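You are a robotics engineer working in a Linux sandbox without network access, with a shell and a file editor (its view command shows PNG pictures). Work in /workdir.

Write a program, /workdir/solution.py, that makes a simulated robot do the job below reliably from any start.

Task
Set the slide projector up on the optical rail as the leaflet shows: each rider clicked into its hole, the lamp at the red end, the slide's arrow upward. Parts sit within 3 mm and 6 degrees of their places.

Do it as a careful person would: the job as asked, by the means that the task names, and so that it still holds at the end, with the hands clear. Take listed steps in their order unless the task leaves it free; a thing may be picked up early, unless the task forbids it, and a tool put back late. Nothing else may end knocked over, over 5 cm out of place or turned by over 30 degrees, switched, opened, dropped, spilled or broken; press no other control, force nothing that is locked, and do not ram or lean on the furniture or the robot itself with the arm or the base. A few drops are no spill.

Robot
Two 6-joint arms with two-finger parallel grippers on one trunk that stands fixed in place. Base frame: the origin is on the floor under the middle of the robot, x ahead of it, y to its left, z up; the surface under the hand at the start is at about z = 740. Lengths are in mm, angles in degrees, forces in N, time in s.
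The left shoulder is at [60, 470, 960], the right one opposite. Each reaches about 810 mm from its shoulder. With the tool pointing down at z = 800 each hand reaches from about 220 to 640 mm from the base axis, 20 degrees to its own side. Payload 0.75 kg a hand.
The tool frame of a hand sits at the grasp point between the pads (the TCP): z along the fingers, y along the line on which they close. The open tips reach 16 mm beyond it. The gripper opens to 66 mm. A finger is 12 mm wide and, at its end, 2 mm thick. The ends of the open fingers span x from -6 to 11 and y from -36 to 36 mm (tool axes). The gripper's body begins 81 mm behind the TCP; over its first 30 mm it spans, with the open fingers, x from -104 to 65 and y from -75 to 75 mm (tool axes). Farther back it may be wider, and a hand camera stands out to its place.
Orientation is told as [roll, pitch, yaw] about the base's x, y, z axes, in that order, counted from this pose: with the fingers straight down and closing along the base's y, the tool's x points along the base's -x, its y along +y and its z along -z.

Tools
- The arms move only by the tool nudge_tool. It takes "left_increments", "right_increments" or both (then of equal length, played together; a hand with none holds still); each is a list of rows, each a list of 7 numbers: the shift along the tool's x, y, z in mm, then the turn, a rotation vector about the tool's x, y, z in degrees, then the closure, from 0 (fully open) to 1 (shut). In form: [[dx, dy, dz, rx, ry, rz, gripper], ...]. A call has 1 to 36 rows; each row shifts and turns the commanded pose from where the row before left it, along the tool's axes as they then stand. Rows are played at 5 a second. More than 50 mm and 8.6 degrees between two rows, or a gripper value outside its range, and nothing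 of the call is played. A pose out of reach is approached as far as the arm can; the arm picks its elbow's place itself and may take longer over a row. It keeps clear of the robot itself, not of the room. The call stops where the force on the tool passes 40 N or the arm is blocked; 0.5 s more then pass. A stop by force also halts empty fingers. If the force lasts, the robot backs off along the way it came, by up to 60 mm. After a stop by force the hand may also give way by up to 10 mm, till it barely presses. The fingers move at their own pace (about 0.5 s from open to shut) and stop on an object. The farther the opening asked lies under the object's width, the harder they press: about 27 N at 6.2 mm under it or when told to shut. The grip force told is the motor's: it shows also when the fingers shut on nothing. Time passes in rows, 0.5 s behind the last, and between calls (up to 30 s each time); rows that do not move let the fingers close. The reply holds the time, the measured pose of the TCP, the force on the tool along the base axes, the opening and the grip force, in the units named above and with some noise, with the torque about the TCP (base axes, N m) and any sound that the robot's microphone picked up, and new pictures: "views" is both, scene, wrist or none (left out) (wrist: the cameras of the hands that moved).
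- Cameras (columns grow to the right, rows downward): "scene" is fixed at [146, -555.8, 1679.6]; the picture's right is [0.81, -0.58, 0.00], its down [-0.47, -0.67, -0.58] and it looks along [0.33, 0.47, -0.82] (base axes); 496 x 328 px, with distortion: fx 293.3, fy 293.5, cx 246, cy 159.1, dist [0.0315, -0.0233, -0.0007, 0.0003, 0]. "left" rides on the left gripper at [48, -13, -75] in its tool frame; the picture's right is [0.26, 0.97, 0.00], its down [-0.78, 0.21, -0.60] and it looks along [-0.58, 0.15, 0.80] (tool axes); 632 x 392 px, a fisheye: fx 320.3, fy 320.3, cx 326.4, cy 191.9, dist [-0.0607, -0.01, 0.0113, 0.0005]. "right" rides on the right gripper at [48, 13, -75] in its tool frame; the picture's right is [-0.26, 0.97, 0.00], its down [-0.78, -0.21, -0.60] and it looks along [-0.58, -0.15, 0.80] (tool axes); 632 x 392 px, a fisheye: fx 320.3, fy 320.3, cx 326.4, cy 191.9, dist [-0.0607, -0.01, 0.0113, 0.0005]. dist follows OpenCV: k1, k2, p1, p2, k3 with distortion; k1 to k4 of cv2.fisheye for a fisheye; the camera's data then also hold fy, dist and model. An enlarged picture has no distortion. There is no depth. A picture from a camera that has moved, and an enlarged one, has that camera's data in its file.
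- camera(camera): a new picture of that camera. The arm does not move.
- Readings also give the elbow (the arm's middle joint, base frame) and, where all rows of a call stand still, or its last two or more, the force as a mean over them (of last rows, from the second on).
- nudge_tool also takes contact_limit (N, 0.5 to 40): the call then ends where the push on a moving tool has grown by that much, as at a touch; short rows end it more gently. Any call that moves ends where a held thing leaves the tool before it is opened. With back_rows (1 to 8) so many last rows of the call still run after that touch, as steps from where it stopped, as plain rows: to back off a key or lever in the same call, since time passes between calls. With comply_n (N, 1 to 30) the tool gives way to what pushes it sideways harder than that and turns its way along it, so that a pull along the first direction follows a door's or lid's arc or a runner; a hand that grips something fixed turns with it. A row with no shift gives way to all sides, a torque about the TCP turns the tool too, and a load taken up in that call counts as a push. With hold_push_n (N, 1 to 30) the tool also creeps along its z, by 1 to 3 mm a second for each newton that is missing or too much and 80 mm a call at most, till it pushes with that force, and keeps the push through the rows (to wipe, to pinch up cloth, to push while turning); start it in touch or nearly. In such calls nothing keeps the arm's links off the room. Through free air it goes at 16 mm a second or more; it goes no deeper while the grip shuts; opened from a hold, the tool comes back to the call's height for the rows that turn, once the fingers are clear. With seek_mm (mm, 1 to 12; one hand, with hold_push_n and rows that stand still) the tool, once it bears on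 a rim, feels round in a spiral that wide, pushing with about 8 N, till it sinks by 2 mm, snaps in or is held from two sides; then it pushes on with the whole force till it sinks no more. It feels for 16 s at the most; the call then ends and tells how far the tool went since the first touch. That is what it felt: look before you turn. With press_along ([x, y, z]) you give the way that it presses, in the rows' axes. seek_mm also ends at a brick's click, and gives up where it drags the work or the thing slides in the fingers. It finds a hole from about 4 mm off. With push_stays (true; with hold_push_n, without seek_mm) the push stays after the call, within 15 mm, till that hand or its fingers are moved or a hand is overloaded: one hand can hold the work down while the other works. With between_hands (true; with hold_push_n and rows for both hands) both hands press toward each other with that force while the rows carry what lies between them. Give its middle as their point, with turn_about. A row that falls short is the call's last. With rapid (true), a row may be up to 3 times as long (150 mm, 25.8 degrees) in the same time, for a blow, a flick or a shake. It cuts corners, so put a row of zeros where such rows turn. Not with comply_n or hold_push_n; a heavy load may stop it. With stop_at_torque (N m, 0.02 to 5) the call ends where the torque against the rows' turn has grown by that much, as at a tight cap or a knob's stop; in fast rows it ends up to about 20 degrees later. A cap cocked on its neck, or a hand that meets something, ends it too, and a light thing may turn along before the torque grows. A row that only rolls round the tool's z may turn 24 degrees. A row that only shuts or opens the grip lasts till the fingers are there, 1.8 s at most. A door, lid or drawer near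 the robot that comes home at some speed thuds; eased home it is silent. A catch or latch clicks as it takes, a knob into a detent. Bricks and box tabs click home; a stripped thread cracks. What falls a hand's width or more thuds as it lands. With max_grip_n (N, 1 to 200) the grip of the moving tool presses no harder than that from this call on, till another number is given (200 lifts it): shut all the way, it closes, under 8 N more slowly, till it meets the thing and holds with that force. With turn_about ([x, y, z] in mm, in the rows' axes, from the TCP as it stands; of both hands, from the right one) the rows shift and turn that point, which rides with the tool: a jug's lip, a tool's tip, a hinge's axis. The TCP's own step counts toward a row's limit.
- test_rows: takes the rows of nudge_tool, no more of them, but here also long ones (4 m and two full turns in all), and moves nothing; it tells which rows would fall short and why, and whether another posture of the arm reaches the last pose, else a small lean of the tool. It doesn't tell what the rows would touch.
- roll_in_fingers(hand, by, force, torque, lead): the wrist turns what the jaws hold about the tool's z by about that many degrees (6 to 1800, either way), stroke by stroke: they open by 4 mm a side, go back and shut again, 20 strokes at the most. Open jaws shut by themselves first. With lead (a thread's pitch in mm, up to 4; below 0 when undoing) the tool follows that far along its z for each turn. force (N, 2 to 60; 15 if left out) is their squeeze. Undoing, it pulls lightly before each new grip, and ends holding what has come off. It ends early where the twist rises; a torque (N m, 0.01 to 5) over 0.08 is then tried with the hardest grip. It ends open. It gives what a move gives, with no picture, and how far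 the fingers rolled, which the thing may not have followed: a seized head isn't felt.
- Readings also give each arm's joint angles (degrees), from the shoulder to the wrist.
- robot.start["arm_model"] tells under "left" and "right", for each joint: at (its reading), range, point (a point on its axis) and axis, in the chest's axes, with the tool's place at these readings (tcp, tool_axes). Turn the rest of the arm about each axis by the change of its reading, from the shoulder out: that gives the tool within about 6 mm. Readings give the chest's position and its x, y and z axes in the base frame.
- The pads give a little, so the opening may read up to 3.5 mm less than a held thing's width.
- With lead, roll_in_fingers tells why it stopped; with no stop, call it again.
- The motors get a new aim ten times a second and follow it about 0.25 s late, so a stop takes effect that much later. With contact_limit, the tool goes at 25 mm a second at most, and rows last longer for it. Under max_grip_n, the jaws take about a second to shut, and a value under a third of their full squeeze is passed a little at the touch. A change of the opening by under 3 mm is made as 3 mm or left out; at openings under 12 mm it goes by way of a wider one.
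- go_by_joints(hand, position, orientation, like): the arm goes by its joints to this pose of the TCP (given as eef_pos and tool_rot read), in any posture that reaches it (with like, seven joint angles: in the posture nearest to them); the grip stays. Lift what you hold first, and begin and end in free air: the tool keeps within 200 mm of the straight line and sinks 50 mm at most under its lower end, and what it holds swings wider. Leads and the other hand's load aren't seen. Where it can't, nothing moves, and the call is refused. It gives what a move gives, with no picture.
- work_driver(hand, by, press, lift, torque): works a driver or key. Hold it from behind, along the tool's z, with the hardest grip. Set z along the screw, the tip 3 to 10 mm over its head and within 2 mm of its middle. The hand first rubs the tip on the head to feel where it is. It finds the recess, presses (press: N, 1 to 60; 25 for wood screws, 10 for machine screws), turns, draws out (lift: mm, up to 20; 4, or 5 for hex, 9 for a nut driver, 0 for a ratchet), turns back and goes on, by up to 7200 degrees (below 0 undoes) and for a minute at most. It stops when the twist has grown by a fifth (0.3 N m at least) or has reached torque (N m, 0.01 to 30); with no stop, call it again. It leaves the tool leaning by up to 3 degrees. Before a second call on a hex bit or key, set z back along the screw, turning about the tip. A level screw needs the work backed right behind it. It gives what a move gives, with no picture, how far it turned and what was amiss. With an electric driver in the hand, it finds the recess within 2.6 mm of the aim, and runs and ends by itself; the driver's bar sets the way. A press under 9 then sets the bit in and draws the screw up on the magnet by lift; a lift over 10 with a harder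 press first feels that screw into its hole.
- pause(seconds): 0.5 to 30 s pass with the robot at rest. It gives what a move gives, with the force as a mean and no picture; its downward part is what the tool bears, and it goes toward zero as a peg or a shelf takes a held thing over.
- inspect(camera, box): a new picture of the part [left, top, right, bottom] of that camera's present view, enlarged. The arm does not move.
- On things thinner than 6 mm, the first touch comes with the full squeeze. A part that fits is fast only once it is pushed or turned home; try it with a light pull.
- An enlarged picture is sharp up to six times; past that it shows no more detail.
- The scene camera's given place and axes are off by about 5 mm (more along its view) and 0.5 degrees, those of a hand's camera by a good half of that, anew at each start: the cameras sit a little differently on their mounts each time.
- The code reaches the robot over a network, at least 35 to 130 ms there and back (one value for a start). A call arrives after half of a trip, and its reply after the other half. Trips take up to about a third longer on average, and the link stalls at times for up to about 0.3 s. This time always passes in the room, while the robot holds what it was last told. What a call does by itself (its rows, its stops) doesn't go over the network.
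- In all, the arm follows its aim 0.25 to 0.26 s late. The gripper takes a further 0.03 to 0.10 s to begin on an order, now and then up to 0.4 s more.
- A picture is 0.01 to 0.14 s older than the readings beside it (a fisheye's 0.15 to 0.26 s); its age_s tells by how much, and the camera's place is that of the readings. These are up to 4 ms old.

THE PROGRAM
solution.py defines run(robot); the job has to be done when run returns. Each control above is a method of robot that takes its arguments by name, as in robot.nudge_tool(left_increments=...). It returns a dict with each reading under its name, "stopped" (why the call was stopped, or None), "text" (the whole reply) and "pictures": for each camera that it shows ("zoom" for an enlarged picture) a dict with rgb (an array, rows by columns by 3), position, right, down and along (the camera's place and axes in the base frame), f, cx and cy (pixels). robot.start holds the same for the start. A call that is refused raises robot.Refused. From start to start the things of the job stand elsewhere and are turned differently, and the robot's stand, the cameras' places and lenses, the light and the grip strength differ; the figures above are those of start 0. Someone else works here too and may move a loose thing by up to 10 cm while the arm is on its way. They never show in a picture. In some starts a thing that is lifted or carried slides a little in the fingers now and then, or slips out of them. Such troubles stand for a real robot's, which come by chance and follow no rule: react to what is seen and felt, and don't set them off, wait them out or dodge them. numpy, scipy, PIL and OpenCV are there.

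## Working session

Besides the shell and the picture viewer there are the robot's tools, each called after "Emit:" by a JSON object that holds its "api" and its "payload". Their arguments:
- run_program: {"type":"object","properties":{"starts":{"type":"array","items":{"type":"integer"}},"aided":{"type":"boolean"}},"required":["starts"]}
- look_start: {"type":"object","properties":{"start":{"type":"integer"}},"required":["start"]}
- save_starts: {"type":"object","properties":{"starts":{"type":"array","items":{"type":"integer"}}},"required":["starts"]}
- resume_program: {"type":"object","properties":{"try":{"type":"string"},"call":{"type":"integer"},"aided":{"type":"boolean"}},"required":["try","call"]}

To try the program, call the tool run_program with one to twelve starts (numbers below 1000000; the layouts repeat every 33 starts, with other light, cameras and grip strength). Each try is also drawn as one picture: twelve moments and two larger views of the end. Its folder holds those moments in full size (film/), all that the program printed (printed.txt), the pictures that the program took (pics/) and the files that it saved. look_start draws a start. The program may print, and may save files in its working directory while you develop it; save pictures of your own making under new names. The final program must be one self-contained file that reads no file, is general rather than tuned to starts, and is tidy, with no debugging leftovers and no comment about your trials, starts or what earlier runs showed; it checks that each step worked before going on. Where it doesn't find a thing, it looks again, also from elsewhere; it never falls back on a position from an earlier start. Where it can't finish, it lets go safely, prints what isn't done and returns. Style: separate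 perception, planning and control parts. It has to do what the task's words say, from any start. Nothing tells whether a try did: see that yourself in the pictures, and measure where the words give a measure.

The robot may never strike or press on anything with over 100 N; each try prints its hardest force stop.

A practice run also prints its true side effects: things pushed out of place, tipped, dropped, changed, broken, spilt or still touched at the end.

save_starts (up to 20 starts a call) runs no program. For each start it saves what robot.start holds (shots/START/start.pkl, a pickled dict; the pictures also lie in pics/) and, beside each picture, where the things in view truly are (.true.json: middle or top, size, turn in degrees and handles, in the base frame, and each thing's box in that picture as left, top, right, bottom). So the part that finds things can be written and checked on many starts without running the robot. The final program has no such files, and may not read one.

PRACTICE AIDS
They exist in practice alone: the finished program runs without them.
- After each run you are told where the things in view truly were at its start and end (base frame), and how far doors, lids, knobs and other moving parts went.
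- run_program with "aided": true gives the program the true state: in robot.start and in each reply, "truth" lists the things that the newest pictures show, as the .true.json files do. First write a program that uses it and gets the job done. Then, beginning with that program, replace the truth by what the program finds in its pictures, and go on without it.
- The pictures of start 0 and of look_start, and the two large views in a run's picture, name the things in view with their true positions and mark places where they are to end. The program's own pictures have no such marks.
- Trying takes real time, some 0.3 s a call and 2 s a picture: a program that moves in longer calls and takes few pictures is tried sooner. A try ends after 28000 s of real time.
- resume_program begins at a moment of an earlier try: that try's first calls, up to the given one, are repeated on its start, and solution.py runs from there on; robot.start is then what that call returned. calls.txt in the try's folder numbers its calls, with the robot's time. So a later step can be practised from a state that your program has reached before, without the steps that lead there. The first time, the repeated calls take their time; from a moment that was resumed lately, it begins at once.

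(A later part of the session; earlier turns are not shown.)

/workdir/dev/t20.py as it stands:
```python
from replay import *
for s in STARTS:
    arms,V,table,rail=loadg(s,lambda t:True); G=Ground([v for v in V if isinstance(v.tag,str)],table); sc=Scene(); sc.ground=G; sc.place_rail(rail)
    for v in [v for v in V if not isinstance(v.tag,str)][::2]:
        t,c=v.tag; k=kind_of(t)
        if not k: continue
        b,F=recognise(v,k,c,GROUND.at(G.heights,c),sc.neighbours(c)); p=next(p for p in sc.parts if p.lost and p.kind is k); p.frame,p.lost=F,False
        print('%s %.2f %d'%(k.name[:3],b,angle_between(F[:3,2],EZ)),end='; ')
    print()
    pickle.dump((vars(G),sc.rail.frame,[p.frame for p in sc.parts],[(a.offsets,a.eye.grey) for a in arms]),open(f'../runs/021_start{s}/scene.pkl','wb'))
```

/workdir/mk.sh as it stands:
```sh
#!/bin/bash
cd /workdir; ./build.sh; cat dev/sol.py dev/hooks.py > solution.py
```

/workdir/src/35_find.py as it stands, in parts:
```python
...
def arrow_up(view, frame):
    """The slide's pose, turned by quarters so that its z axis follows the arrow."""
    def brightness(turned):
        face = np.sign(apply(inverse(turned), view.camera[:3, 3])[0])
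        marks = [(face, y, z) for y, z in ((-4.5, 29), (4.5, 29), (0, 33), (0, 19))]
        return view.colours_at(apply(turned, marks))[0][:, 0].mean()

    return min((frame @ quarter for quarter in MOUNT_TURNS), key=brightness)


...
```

```bash
cd /workdir && sed -i 's/MOUNT_TURNS/QUARTERS/' src/35_find.py && ./mk.sh && cd dev && sed -i '/^for k in KINDS/d' t21.py && python3 t20.py && python3 t21.py '021*'
```

```text
rid 0.86 0; rid 0.78 0; hol 0.90 0; rid 0.87 0; hol 0.87 0; yel 0.84 0; lam 0.80 89; rid 0.80 0; rid 0.82 0; hol 0.82 0; red 0.86 0; sli 0.81 0; scr 0.83 0; blu 0.84 0; 
rid 0.87 0; hol 0.91 0; hol 0.90 0; rid 0.91 0; rid 0.91 13; yel 0.84 0; lam 0.88 90; rid 0.83 19; rid 0.84 14; hol 0.83 0; sli 0.84 0; red 0.84 0; blu 0.86 0; scr 0.85 0; 
rid 0.69 89; hol 0.89 0; rid 0.90 0; hol 0.87 0; rid 0.85 0; yel 0.83 0; lam 0.75 89; rid 0.80 0; hol 0.84 0; rid 0.85 0; sli 0.83 0; red 0.85 0; scr 0.86 0; blu 0.84 0; 
rid 0.79 0; lam 0.81 84; rid 0.88 0; hol 0.89 0; rid 0.90 0; hol 0.86 0; yel 0.85 0; rid 0.82 0; rid 0.83 0; hol 0.83 0; sli 0.83 1; blu 0.85 0; scr 0.86 0; 
rid 0.82 18; rid 0.84 19; hol 0.93 0; hol 0.92 0; rid 0.90 0; yel 0.84 0; lam 0.74 1; rid 0.87 13; rid 0.86 0; hol 0.80 0; sli 0.81 0; red 0.78 0; blu 0.78 1; scr 0.77 0; 
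rid 0.78 90; rid 0.88 13; hol 0.90 0; rid 0.93 0; hol 0.88 0; lam 0.82 89; yel 0.86 0; rid 0.89 0; hol 0.87 0; rid 0.92 0; red 0.86 0; sli 0.83 0; scr 0.86 0; blu 0.84 0; 
hol 0.89 0; rid 0.90 0; lam 0.74 90; rid 0.89 0; hol 0.84 0; yel 0.84 0; rid 0.91 19; rid 0.79 21; rid 0.85 0; hol 0.88 0; sli 0.82 0; red 0.85 0; scr 0.84 0; blu 0.84 0; 
rid 0.83 0; hol 0.88 0; rid 0.91 0; hol 0.86 0; rid 0.78 13; yel 0.88 0; lam 0.84 76; rid 0.81 0; hol 0.80 0; rid 0.86 0; sli 0.83 0; red 0.85 0; scr 0.84 0; blu 0.85 0; 
rid 0.85 21; rid 0.80 0; hol 0.86 0; rid 0.87 0; hol 0.85 0; yel 0.80 0; lam 0.75 90; rid 0.79 0; hol 0.82 0; rid 0.91 0; sli 0.84 0; red 0.85 0; blu 0.86 0; scr 0.84 0; 
== 021_start34
  haul [416.   2.] 165 [416.   2.] -150 r2/15 0.1
  rid r0/15>T [ 456. -520.] r0/15;  rid r0/8>T [ 620. -516.] r0/7;  haul [416.   2.] -150 [348. -48.] -90 r2/15 0.0
  rid l0/15>1 l0/15 ;  rid l0/8>2 l0/7 ;  rid l0/7>3 l0/8 ;  rid r0/15>4 r0/15 ;  rid r0/15>5 r0/15 ;  lam l5/-38>1 l5/52 ;  hol l2/8>2 l2/7 ;  hol l3/7>3 l3/7 ;  hol r0/0>4 r0/-0 ;  scr r0/15>5 r0/15 ;  yel l1/15>1 l1/15 ;  blu r1/8>2 r1/8 ;  sli r1/8>3 r1/8 ;  red r1/8>4 r1/7 ;
  undone [] 13
== 021_start35
  haul [479. -28.] 82 [456. -64.] -30 r2/15 0.0
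  rid r0/21>T [ 520. -572.] r0/7;  haul [456. -64.] -30 [388. -96.] -90 r2/15 0.0
  rid l0/8>1 l0/8 ;  rid l0/15>2 l0/15 ;  rid l0/-26>3 l0/-23 ;  rid r0/15>4 r0/15 ;  rid r0/16>5 r0/8 ;  lam l4/37>T [536.  46.] l4/37;  lam r1/45>1 r1/-45 ;  hol l3/8>2 l3/7 ;  hol l2/23>3 l2/23 ;  hol r0/8>4 r0/7 ;  scr r0/15>5 r0/15 ;  yel l1/16>1 l1/15 ;  blu r1/7>2 r1/8 ;  sli r1/8>3 r1/7 ;  red r1/8>4 r1/8 ;
  undone [] 8
== 021_start36
  rid r0/8>T [ 520. -568.] r0/8;  haul [474. -43.] -86 [348. -80.] -90 r2/15 0.0
  rid l0/15>1 l0/15 ;  rid l0/8>2 l0/8 ;  rid r0/-37>3 r0/52 ;  rid r0/15>4 r0/15 ;  rid r1/23>5 r1/23 ;  lam l10/52>T [414. -64.] l10/52;  lam r4/15>T [ 560. -545.] r4/15;  lam r1/45>1 r1/-45 ;  hol l2/8>2 l2/8 ;  hol l3/15>3 l3/15 ;  hol r0/0>4 r0/0 ;  scr r0/15>5 r0/15 ;  yel l1/15>1 l1/15 ;  blu r1/7>2 r1/8 ;  sli r1/8>3 r1/8 ;  red r1/8>4 r1/7 ;
  undone [] 13
== 021_start45
  rid r0/15>T [ 508. -572.] r0/15;  rid l0/15>T [524. 544.] l0/15;  rid r0/8>T [ 568. -204.] r0/7;  haul [442. -10.] -178 [356. -96.] -90 r2/15 0.0
  rid l0/15>1 l0/15 ;  rid l0/15>2 l0/15 ;  rid l0/15>3 l0/15 ;  rid r0/15>4 r0/15 ;  rid r0/7>5 r0/7 ;  lam l4/36>T [504.  46.] l4/30;  lam r1/45>1 r1/-45 ;  hol l3/8>2 l3/7 ;  hol l3/15>3 l3/15 ;  hol r0/1>4 r0/-0 ;  scr r0/15>5 r0/15 ;  yel l1/15>1 l1/15 ;  blu r1/7>2 r1/8 ;  sli r1/8>3 r1/7 ;
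  undone ['red lens at station 4'] 15
== 021_start46
  haul [ 437. -129.] 141 [ 412. -116.] -150 r2/15 0.0
  haul [ 412. -116.] -150 [ 356. -104.] -90 r2/15 0.0
  rid l0/8>1 l0/7 ;  rid l0/21>2 l0/8 ;  rid r0/35>3 r0/30 ;  rid r0/15>4 r0/15 ;  rid r0/15>5 r0/8 ;  lam l0/16>1 l0/15 ;  hol l3/8>2 l3/7 ;  hol l2/15>3 l2/15 ;  hol r0/0>4 r0/0 ;  scr r0/15>5 r0/15 ;  yel l1/15>1 l1/15 ;  blu r1/7>2 r1/7 ;  sli r1/8>3 r1/8 ;  red r1/8>4 r1/7 ;
  undone [] 4
== 021_start50
  rid r0/8>T [ 456. -564.] r0/7;  haul [429. -28.] -88 [356. -72.] -90 r2/15 0.0
  rid l0/16>1 l0/7 ;  rid l1/7>2 l1/8 ;  rid l0/22>T [472.  20.] l0/23;  rid r0/-38>3 r0/52 ;  rid r0/15>4 r0/15 ;  rid r0/15>5 r0/15 ;  lam l2/67>1 l2/-22 ;  hol l2/8>2 l2/8 ;  hol l2/15>3 l2/15 ;  hol r0/0>4 r0/-0 ;  scr r0/15>5 r0/15 ;  yel l1/15>1 l1/15 ;  blu r1/7>2 r1/8 ;  sli r1/8>3 r1/8 ;  red r1/8>4 r1/8 ;
  undone [] 11
== 021_start56
  rid r0/1>T [ 528. -516.] r0/23;  haul [547.  34.] -133 [436. -32.] -90 r2/38 0.2
  rid l0/15>1 l0/15 ;  rid l0/8>2 l0/8 ;  rid l0/-24>3 l0/-15 ;  rid r0/15>4 r0/15 ;  rid r0/15>5 r0/15 ;  hol l0/15>2 l0/15 ;  hol l3/15>3 l3/15 ;  hol r0/30>4 r0/30 ;  scr r0/15>5 r0/15 ;  blu r1/30>2 r1/30 ;  sli r1/15>3 r1/15 ;  red r1/15>4 r1/15 ;  lam l2/53>1 l2/-38 HALT;  lam l0/8>1 l0/8 ;
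  undone ['yellow filter at station 1'] 7
== 021_start58
  haul [472.  65.] 160 [472.  65.] -150 l2/15 0.0
  rid r0/8>T [ 528. -516.] r0/8;  haul [472.  65.] -150 [396. -24.] -90 l2/8 0.4
  rid l0/15>1 l0/15 ;  rid l0/21>2 l0/15 ;  rid l0/8>3 l0/7 ;  rid r0/15>4 r0/15 ;  rid r0/16>5 r0/15 ;  lam l1/47>1 l1/-30 ;  hol l2/8>2 l2/8 ;  hol l3/8>3 l3/7 ;  hol r0/8>4 r0/7 ;  scr r0/15>5 r0/15 ;  yel l1/15>1 l1/15 ;  blu r1/22>2 r1/22 ;  sli r1/15>3 r1/15 ;  red r1/7>4 r1/8 ;
  undone [] 6
== 021_start63
  haul [433.  65.] 1 [416.   4.] -30 l2/15 0.0
  rid r0/15>T [ 436. -268.] r0/15;  haul [416.   4.] -30 [356. -56.] -90 l2/15 0.0
  rid l0/15>1 l0/15 ;  rid l0/15>2 l0/15 ;  rid l0/-6>3 l0/15 ;  rid r0/15>4 r0/15 ;  rid r0/23>5 r0/22 ;  lam l4/22>T [512. 114.] l4/23;  lam r1/52>1 r1/-38 ;  hol l2/8>2 l2/7 ;  hol l2/8>3 l2/8 ;  hol r0/0>4 r0/0 ;  scr r0/15>5 r0/15 ;  yel l1/15>1 l1/15 ;  blu r1/8>2 r1/8 ;  sli r1/8>3 r1/8 ;  red r1/8>4 r1/7 ;
  undone [] 9
```

```bash
cd /workdir && ls && wc -l src/*.py
```

```text
build.sh
dev
mk.sh
pics
runs
shots
solution.py
src
start0
tmp
  102 src/00_head.py
   70 src/05_kin.py
  117 src/10_shape.py
   83 src/12_kit.py
   39 src/15_gripper.py
  228 src/20_picture.py
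  125 src/25_eye.py
  124 src/30_ground.py
  118 src/35_find.py
   85 src/40_scene.py
  196 src/50_plan.py
   92 src/55_haul.py
  153 src/60_arm.py
  148 src/70_scout.py
  191 src/80_hand.py
  102 src/90_job.py
 1973 total
```

```bash
cd /workdir && cat src/00_head.py src/05_kin.py src/10_shape.py src/12_kit.py src/15_gripper.py
```

```text
"""Builds the slide projector on the optical rail with two soft arms."""
import itertools
from collections import Counter
from functools import cache, cached_property

import cv2
import numpy as np
from scipy.optimize import least_squares
from scipy.spatial.transform import Rotation

# =============================================================================
# Geometry (mm and degrees; a pose is a 4 x 4 matrix)
# =============================================================================

EX, EY, EZ = np.eye(3)
DOWN = np.diag([-1.0, 1.0, -1.0])


def turn(vector):
    """Rotation matrix of a rotation vector."""
    return cv2.Rodrigues(np.radians(np.asarray(vector, float)))[0]


def turn_of(matrix):
    """Rotation vector of a rotation matrix or a pose."""
    return Rotation.from_matrix(matrix[:3, :3]).as_rotvec(degrees=True)


def pose(rotation=None, position=(0, 0, 0)):
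    result = np.eye(4)
    if rotation is not None:
        result[:3, :3] = rotation
    result[:3, 3] = position
    return result


def shift(x=0.0, y=0.0, z=0.0):
    return pose(None, (x, y, z))


def spin(x=0.0, y=0.0, z=0.0):
    return pose(turn((x, y, z)))


def inverse(frame):
    return pose(frame[:3, :3].T, -frame[:3, :3].T @ frame[:3, 3])


def apply(frame, points):
    return np.asarray(points, float) @ frame[:3, :3].T + frame[:3, 3]


def step_pose(step):
    """Pose of a step: three shifts, then a rotation vector."""
    return pose(turn(step[3:]), step[:3])


def step_between(start, end):
    """The step, in the axes of start, that leads to end."""
    relative = inverse(start) @ end
    return np.r_[relative[:3, 3], turn_of(relative)]


def spread_at(frame, deviations):
    """Covariance of a step in the axes of frame, given the deviations of a step of the body that carries it."""
    carry = np.kron(np.eye(2), frame[:3, :3].T)
    carry[:3, 3:] = frame[:3, :3].T @ np.radians(np.cross(np.eye(3), frame[:3, 3])).T
    return carry @ np.diag(np.square(deviations)) @ carry.T


def blend(start, end, share):
    return start @ step_pose(share * step_between(start, end))


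def length(vectors):
    return np.linalg.norm(vectors, axis=-1)


def unit(vectors):
    vectors = np.asarray(vectors, float)
    return vectors / np.maximum(length(vectors), 1e-9)[..., None]


def dot(a, b):
    return (a * b).sum(-1)


def angle_between(a, b):
    return np.degrees(np.arccos(np.clip(dot(unit(a), unit(b)), -1, 1)))


def heading(vector):
    return np.degrees(np.arctan2(vector[1], vector[0]))


def wrap(angle):
    return (angle + 180) % 360 - 180


def swing(a, b):
    """The smallest rotation that takes direction a to direction b."""
    return turn(unit(np.cross(a, b)) * angle_between(a, b))
class Kinematics:
    """One arm's links. All methods take single poses or stacks of them."""

    LIMITS = np.array([[-170, -100, 15, -165, 14, -168], [170, 68, 174, 165, 120, 168]], float)

    def __init__(self, model, chest):
        points = np.array(model["point"]) + chest
        self.shoulder = points[1]
        self.sense = np.sign(model["axis"][0][2])
        self.upper = length(points[3] - points[1])
        self.fore = length(points[5] - points[3])
        self.hand = length(np.add(model["tcp"], chest) - points[5])
        outward = turn(EZ * self.sense * model["at"][0])[:, 0]
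        upper = points[3] - points[1]
        self.crank = heading((upper[2], upper @ outward)) - model["at"][1]

    @staticmethod
    def _turns(axes, *angles):
        angles = np.stack(angles, -1)
        matrices = Rotation.from_euler(axes, angles.reshape(-1, len(axes)), degrees=True).as_matrix()
        return matrices.reshape(*angles.shape[:-1], 3, 3)

    def forward(self, joints):
        q = np.moveaxis(np.asarray(joints, float), -1, 0)
        upper = self._turns("ZY", self.sense * q[0], q[1] + self.crank)
        fore = self._turns("ZY", self.sense * q[0], q[1] + q[2])
        frame = np.tile(np.eye(4), (*q.shape[1:], 1, 1))
        frame[..., :3, :3] = fore @ self._turns("ZYZ", self.sense * q[3], q[4], self.sense * q[5])
        frame[..., :3, 3] = (self.shoulder + self.upper * upper[..., 2] + self.fore * fore[..., 2]
                             + self.hand * frame[..., :3, 2])
        return frame

    def jacobian(self, joints, point=(0, 0, 0)):
        """How a point of the tool shifts and turns (base axes) for a degree of each joint."""
        here, *probes = self.forward(joints + 0.01 * np.vstack([np.zeros(6), np.eye(6)]))
        return 100 * np.array([[*(apply(probe, point) - apply(here, point)), *turn_of(probe @ inverse(here))]
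                               for probe in probes]).T

    def wrist(self, frame):
        """The wrist's place, counted from the shoulder."""
        return frame[..., :3, 3] - self.hand * frame[..., :3, 2] - self.shoulder

    def pulled_in(self, frame):
        """The pose, drawn level toward the shoulder as far as it lies out of reach."""
        wrist, frame = self.wrist(frame), frame.copy()
        most = np.sqrt(np.maximum((self.upper + self.fore - 4) ** 2 - wrist[..., 2] ** 2, 0))
        frame[..., :2, 3] -= unit(wrist[..., :2]) * np.maximum(length(wrist[..., :2]) - most, 0)[..., None]
        return frame

    def solve(self, frame):
        """Joint angles with the elbow up and the wrist bent down; stretched out if the pose is too far."""
        wrist = self.wrist(frame)
        a, b, c = self.upper, self.fore, length(wrist)
        swivel = np.degrees(np.arctan2(wrist[..., 1], wrist[..., 0]))
        rise, bend = np.degrees(np.arccos(np.clip(
            [(a * a + c * c - b * b) / (2 * a * c), (c * c - a * a - b * b) / (2 * a * b)], -1, 1)))
        lean = angle_between(wrist, EZ) - rise
        rest = np.swapaxes(self._turns("ZY", swivel, lean + bend), -1, -2) @ frame[..., :3, :3]
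        twist, nod, roll = np.degrees([np.arctan2(rest[..., 1, 2], rest[..., 0, 2]),
                                       np.arccos(np.clip(rest[..., 2, 2], -1, 1)),
                                       np.arctan2(rest[..., 2, 1], -rest[..., 2, 0])])
        return np.stack([self.sense * swivel, lean - self.crank, bend + self.crank,
                         self.sense * twist, nod, self.sense * roll], -1)

    def strain(self, frame):
        """0 for a comfortable pose, growing near the arm's limits, infinite beyond them."""
        q = self.solve(frame)
        cost = (np.maximum(0, (55 - q[..., 2]) / 22) ** 2 + np.maximum(0, (32 - q[..., 4]) / 14) ** 2
                + np.maximum(0, (abs(q[..., 3]) - 90) / 60) ** 2 + np.maximum(0, (abs(q[..., 5]) - 150) / 15) ** 2)
        return np.where(((q >= self.LIMITS[0]) & (q <= self.LIMITS[1])).all(-1), cost, np.inf)
# =============================================================================
# Shapes: the kit's parts as boxes, with sample points on their edges
# =============================================================================

class Shape:
    """A rigid body made of boxes (x0, x1, y0, y1, z0, z1, bevel, colour).

    Edge samples are rows of: point, tangent, the normals of the two faces that
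    meet there, the bevel and the length of edge that the sample stands for.
    """

    def __init__(self, boxes, marks=(), spacing=4.0):
        self.low = np.array([box[0:6:2] for box in boxes], float).reshape(-1, 3)
        self.high = np.array([box[1:6:2] for box in boxes], float).reshape(-1, 3)
        self.colours = [box[7] for box in boxes]
        rows = [row for index, box in enumerate(boxes) for row in self._box_edges(index, box[6], spacing)]
        self.edges = np.array(rows + [row for mark in marks for row in mark], float)

    @classmethod
    def joined(cls, pieces):
        """One shape out of several (shape, pose) that stand square to each other."""
        whole = cls([])
        corners = np.vstack([apply(frame, shape.corners) for shape, frame in pieces])
        whole.low, whole.high = corners.min(1), corners.max(1)
        whole.edges = np.vstack([np.hstack([apply(frame, shape.edges[:, :3]),
                                            shape.edges[:, 3:12] @ np.kron(np.eye(3), frame[:3, :3].T),
                                            shape.edges[:, 12:]]) for shape, frame in pieces])
        return whole

    def _colour_at(self, point):
        inside = np.flatnonzero(((point > self.low) & (point < self.high)).all(1))
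        return self.colours[inside[0]] if len(inside) else None

    def _box_edges(self, index, bevel, spacing):
        middle, half = (self.low[index] + self.high[index]) / 2, (self.high[index] - self.low[index]) / 2
        for axis, sign1, sign2 in itertools.product(range(3), (-1, 1), (-1, 1)):
            along, normal1, normal2 = np.roll(np.eye(3), -axis, 0) * [[1], [sign1], [sign2]]
            span = 2 * (half[axis] - bevel) - 1.5
            if span < 1:
                continue
            count = max(1, round(span / spacing))
            for offset in (np.arange(count) + 0.5) * span / count - span / 2:
                point = middle + half * (normal1 + normal2) + offset * along
                beside = [self._colour_at(point + 0.1 * way)
                          for way in (normal1 - normal2, normal2 - normal1, normal1 + normal2)]
                if not any(beside):
                    yield [*point, *along, *normal1, *normal2, bevel, span / count]
                elif self.colours[index] not in beside and not (beside[0] and beside[1]):
                    free = normal2 if beside[0] else normal1
                    yield [*point, *along, *free, *free, 0, span / count]

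    @cached_property
    def corners(self):
        picks = np.array(list(itertools.product((0, 1), repeat=3)))
        return self.low[:, None] + picks * (self.high - self.low)[:, None]

    @cached_property
    def middle(self):
        return (self.low.min(0) + self.high.max(0)) / 2

    @cached_property
    def radius(self):
        return length(self.corners - self.middle).max()

    @cached_property
    def skin(self):
        """Points just outside the faces, and the colour under each."""
        points, colours = [], []
        for low, high, colour in zip(self.low, self.high, self.colours):
            lines = [np.linspace(a, b, 2 * max(1, round((b - a) / 8)) + 1)[1::2] for a, b in zip(low, high)]
            for axis in range(3):
                face = list(itertools.product(*lines[:axis], (low[axis] - 0.1, high[axis] + 0.1), *lines[axis + 1:]))
                points += face
                colours += [colour] * len(face)
        outside = self.distance(np.array(points)) > 0
        return np.array(points)[outside], np.array(colours)[outside]

    def hides(self, eye, points):
        """Which points lie behind a box, seen from the eye (all in the shape's frame)."""
        rays = (points - eye)[:, None] + 1e-9
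        near, far = (self.low - eye) / rays, (self.high - eye) / rays
        enter, leave = np.minimum(near, far).max(2), np.maximum(near, far).min(2)
        return ((enter < leave) & (enter < 1) & (leave > 0)).any(1)

    def distance(self, points):
        """Distance of points from the shape; negative inside."""
        beyond = np.maximum(self.low - points[:, None], points[:, None] - self.high)
        return (length(np.maximum(beyond, 0)) + np.minimum(beyond.max(2), 0)).min(1)

    def outline(self, eye):
        """Points, tangents and lengths of the edge samples that show from the eye."""
        point, along, normal1, normal2 = (self.edges[:, i:i + 3] for i in (0, 3, 6, 9))
        bevel = self.edges[:, 12:13]
        sight = unit(eye - point)
        facing = np.sort([dot(sight, normal1), dot(sight, normal2)], axis=0)
        shows = (facing[1] > 0.03) & ((facing[0] < 0.03) | (facing[0] > 0.1))
        shows[shows] = ~self.hides(eye, (point + 0.15 * (normal1 + normal2) + 0.5 * sight)[shows])
        rim = unit(np.cross(along, sight))
        rim *= np.sign(dot(rim, normal1 + normal2))[:, None]
        outward = np.where(facing[0, :, None] < 0.03, rim, unit(normal1 + normal2))
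        point = point + bevel * (outward - normal1 - normal2)
        return point[shows], along[shows], self.edges[shows, 13]


def ring(centre, normal, radius, count=12):
    """Edge samples on a circle that is drawn on a face."""
    normal = np.asarray(normal, float)
    spokes = [turn(normal * 360 * i / count) @ np.roll(normal, 1) for i in range(count)]
    return [[*(centre + radius * spoke), *np.cross(normal, spoke), *normal, *normal, 0, 3 * radius / count]
            for spoke in spokes]


def line(start, end, normal, count):
    """Edge samples on a straight line that is drawn on a face."""
    run = np.subtract(end, start)
    return [[*(start + run * (i + 0.5) / count), *unit(run), *normal, *normal, 0, 0.8 * length(run) / count]
            for i in range(count)]
def block(x, y, z0, z1, bevel, colour, at=0.0):
    """A box that is centred on the z axis, or lies off it along x."""
    return (at - x, at + x, -y, y, z0, z1, bevel, colour)


def collar(x, y, hole_x, hole_y, z0, z1, bevel, colour):
    """Four boxes around a hole."""
    return [(*span, z0, z1, bevel, colour) for span in (
        (-x, x, hole_y, y), (-x, x, -y, -hole_y), (hole_x, x, -hole_y, hole_y), (-x, -hole_x, -hole_y, hole_y))]


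def slot_frame(at):
    """The bar and the two grooved posts that take a mount."""
    boxes = [block(7, 30, 34, 42, 0.5, "black", at)]
    for side in (-1, 1):
        boxes.append((at - 7, at + 7, *sorted((25.3 * side, 30 * side)), 42, 76, 0.5, "black"))
        boxes += [(at + x0, at + x1, *sorted((21 * side, 25.3 * side)), 42, 75, 0, "black")
                  for x0, x1 in ((-7, -3.35), (3.35, 7))]
    return boxes


def mount_shape(colour):
    return Shape([block(3, 25, 2, 48, 0.5, colour), block(3, 23, 0, 50, 0.5, colour)],
                 [ring((3 * side, 0, 25), EX * side, 18.7, 20) for side in (-1, 1)])


HOLES = (-134.5, -69.5, -17.5, 45.5, 143.5)
PEG = [block(5, 5, 2.2, 34, 0, "steel"), block(3.8, 3.8, 0, 2.2, 0, "steel")]
RAIL_SHAPE = Shape(
    [(-164.5, -160, -15, 15, 12, 34, 0, "red"), (-160, 164.5, -15, 15, 12, 34, 0, "steel")]
    + [block(16, 60, 0, 12, 2.2, "black", at) for at in (-119.5, 120.5)],
    [ring((x, 0, 34), EZ, 2.8, 8) for x in HOLES], spacing=7)
RIDER_SHAPE = Shape(
    collar(16, 22, 5.2, 5.2, 18, 38, 0.5, "grey") + [block(16, 22, 12, 18, 0.5, "grey")]
    + [(-16, 16, y0, y1, 2, 12, 0, "grey") for y0, y1 in ((-22, -15.3), (15.3, 22))],
    [line((16 * side, -20, 18), (16 * side, 20, 18), EX * side, 7) for side in (-1, 1)]
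    + [line((-14, 22 * side, z), (14, 22 * side, z), EY * side, 5) for side in (-1, 1) for z in (12, 18)])
HOLDER_SHAPE = Shape(slot_frame(0) + PEG)
LAMP_SHAPE = Shape(slot_frame(21) + PEG + [block(20, 25, 34, 92, 3, "green", -6)], [ring((14.2, 0, 67), EX, 16, 20)])
SCREEN_SHAPE = Shape([block(6, 14, 34, 46, 0.7, "black"), block(2, 45, 40, 112, 0.7, "white")] + PEG)
SOCKET_SHAPE = Shape(collar(14, 14, 5.3, 5.3, 0, 18, 0.3, "wood"))
STAND_SHAPE = Shape([block(11, 31.4, 0, 14, 0.3, "wood")])


class Kind:
    """A sort of part.

    entry is how far it slides from its first touch to its seat, sides are the directions in which
    it can lie stably, twins the turns that leave it the same, and each pinch is the axis across
    which the fingers close, the point between the pads, the width there and a cost.
    """

    def __init__(self, name, shape, colour, entry, sides, twins, pinches, fixture=None):
        self.name, self.shape, self.colour, self.entry = name, shape, colour, entry
        self.sides, self.twins, self.pinches, self.fixture = sides, twins, pinches, fixture


def mount_kind(name, colour):
    pinches = [(quarter[:3, 1], apply(quarter, (x, 0, 42)), 50, abs(x) / 2) for quarter in QUARTERS for x in (-4, 0, 4)]
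    return Kind(name, mount_shape(colour), colour, 34, [EX, -EX], [a @ b for a in QUARTERS for b in HALF_TURNS],
                pinches, STAND_SHAPE)


HALF_TURNS = [spin(), spin(z=180)]
QUARTERS = [shift(z=25) @ spin(x=angle) @ shift(z=-25) for angle in (0, 90, 180, 270)]
RAIL = Kind("rail", RAIL_SHAPE, "red", 0, [], [spin()],
            [(EY, (x, 0, 21), 30, (x / 50) ** 2) for x in (-80, -40, 0, 40, 80)])
RIDER = Kind("rider", RIDER_SHAPE, "grey", 12, [-EZ, EX, -EX, EY, -EY], HALF_TURNS,
             [(EY, (0, 0, 26), 44, 0), (EX, (0, 0, 26), 32, 0.2)])
LAMP = Kind("lamp", LAMP_SHAPE, "green", 20, [-EX, EZ], [spin()],
            [(EY, (x, 0, z), 50, cost) for x, z, cost in ((-4, 62, 0), (-4, 75, 0.1), (3, 83, 0.4), (-14, 50, 0.4))]
            + [(EY, (21, 0, 58), 60, 1.5), (EX, (-6, 0, 83), 40, 0.6)]
            + [(EX, (-6, y, 83), 40, 0.8) for y in (-14, 14)] + [(EX, (1, y, 40), 54, 1.2) for y in (-18, 18)]
            + [(EZ, (3, y, 63), 58, 1.8) for y in (-17, 17)])
HOLDER = Kind("holder", HOLDER_SHAPE, "black", 20, [EX, -EX], HALF_TURNS,
              [(EX, (0, 0, 39), 14, 0), (EY, (0, 0, 55), 60, 2)]
              + [(EY, (0, y, 64), 9, 1.2) for y in (-25.5, 25.5)], SOCKET_SHAPE)
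SCREEN = Kind("screen", SCREEN_SHAPE, "white", 20, [EX, -EX], HALF_TURNS,
              [(EX, (0, 0, 78), 4, 0), (EY, (0, 0, 27), 10, 1)], SOCKET_SHAPE)
FILTER = mount_kind("yellow filter", "yellow")
CONDENSER = mount_kind("blue lens", "blue")
SLIDE = mount_kind("slide", "orange")
OBJECTIVE = mount_kind("red lens", "red")
# The gripper. A finger's corners are (x, distance outward from its pad, z) in the tool frame.
FULL_OPENING = 66.0
PAD = np.array([3.3, 0.0, 12.0])
FINGER_HULLS = (
    np.array([(8.1, 0, 16), (-1.5, 0, 16), (8.1, 2.4, 16), (-1.5, 2.4, 16),
              (18.9, 5, -36), (18.9, 23.6, -36), (-28.5, 7.3, -60), (-28.5, 30, -60)]),
    np.array([(x, y, z) for x, z in ((19, -36), (25, -44), (26, -53), (20, -70), (-30, -70)) for y in (6, 31)]),
)


def finger_points(points, side, opening):
    return (np.asarray(points, float) + [0, opening / 2, 0]) * [1, side, 1]


def finger_outline(opening):
    """The straight edges of both fingers that a hand camera sees against the background."""
    edges = [((6, 0, 16), (0, 0, 16), 8), ((-3, 0.35, 11.8), (-25, 6.35, -50), 15),
             ((8.5, 3.25, 14), (16.65, 19.1, -25), 11)]
    return Shape([], [line(*finger_points([start, end], side, opening), -EZ, count)
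                      for start, end, count in edges for side in (-1, 1)])


def finger_skin(depths, opening, count, margin=0.0):
    """Points on the inner and outer faces of both fingers, at these distances from their tips."""
    points = [(x, y, 16 - depth) for depth in depths for y in (0.096 * depth, min(2.4 + 0.41 * depth, 31))
              for x in np.linspace(-1.5 - 0.355 * depth - margin, 8.1 + 0.22 * depth + margin, count)]
    return np.vstack([finger_points(points, side, opening) for side in (-1, 1)])


def gripper_skin(opening):
    """Points all over the fingers, the gripper's body and the wrist."""
    body = [(x, y, -81) for x in np.linspace(-104, 65, 8) for y in np.linspace(-75, 75, 7)]
    rear = [(x, y, -125) for x in (-104, -20, 65) for y in (-75, 0, 75)]
    wrist = [(x, y, -215) for x in (-45, 45) for y in (-45, 45)]
    return np.vstack([finger_skin((0, 8, 17, 27, 40, 55, 70), opening, 3), body, rear, wrist])


def opening_for(width):
    return min(width + 16, FULL_OPENING)
```

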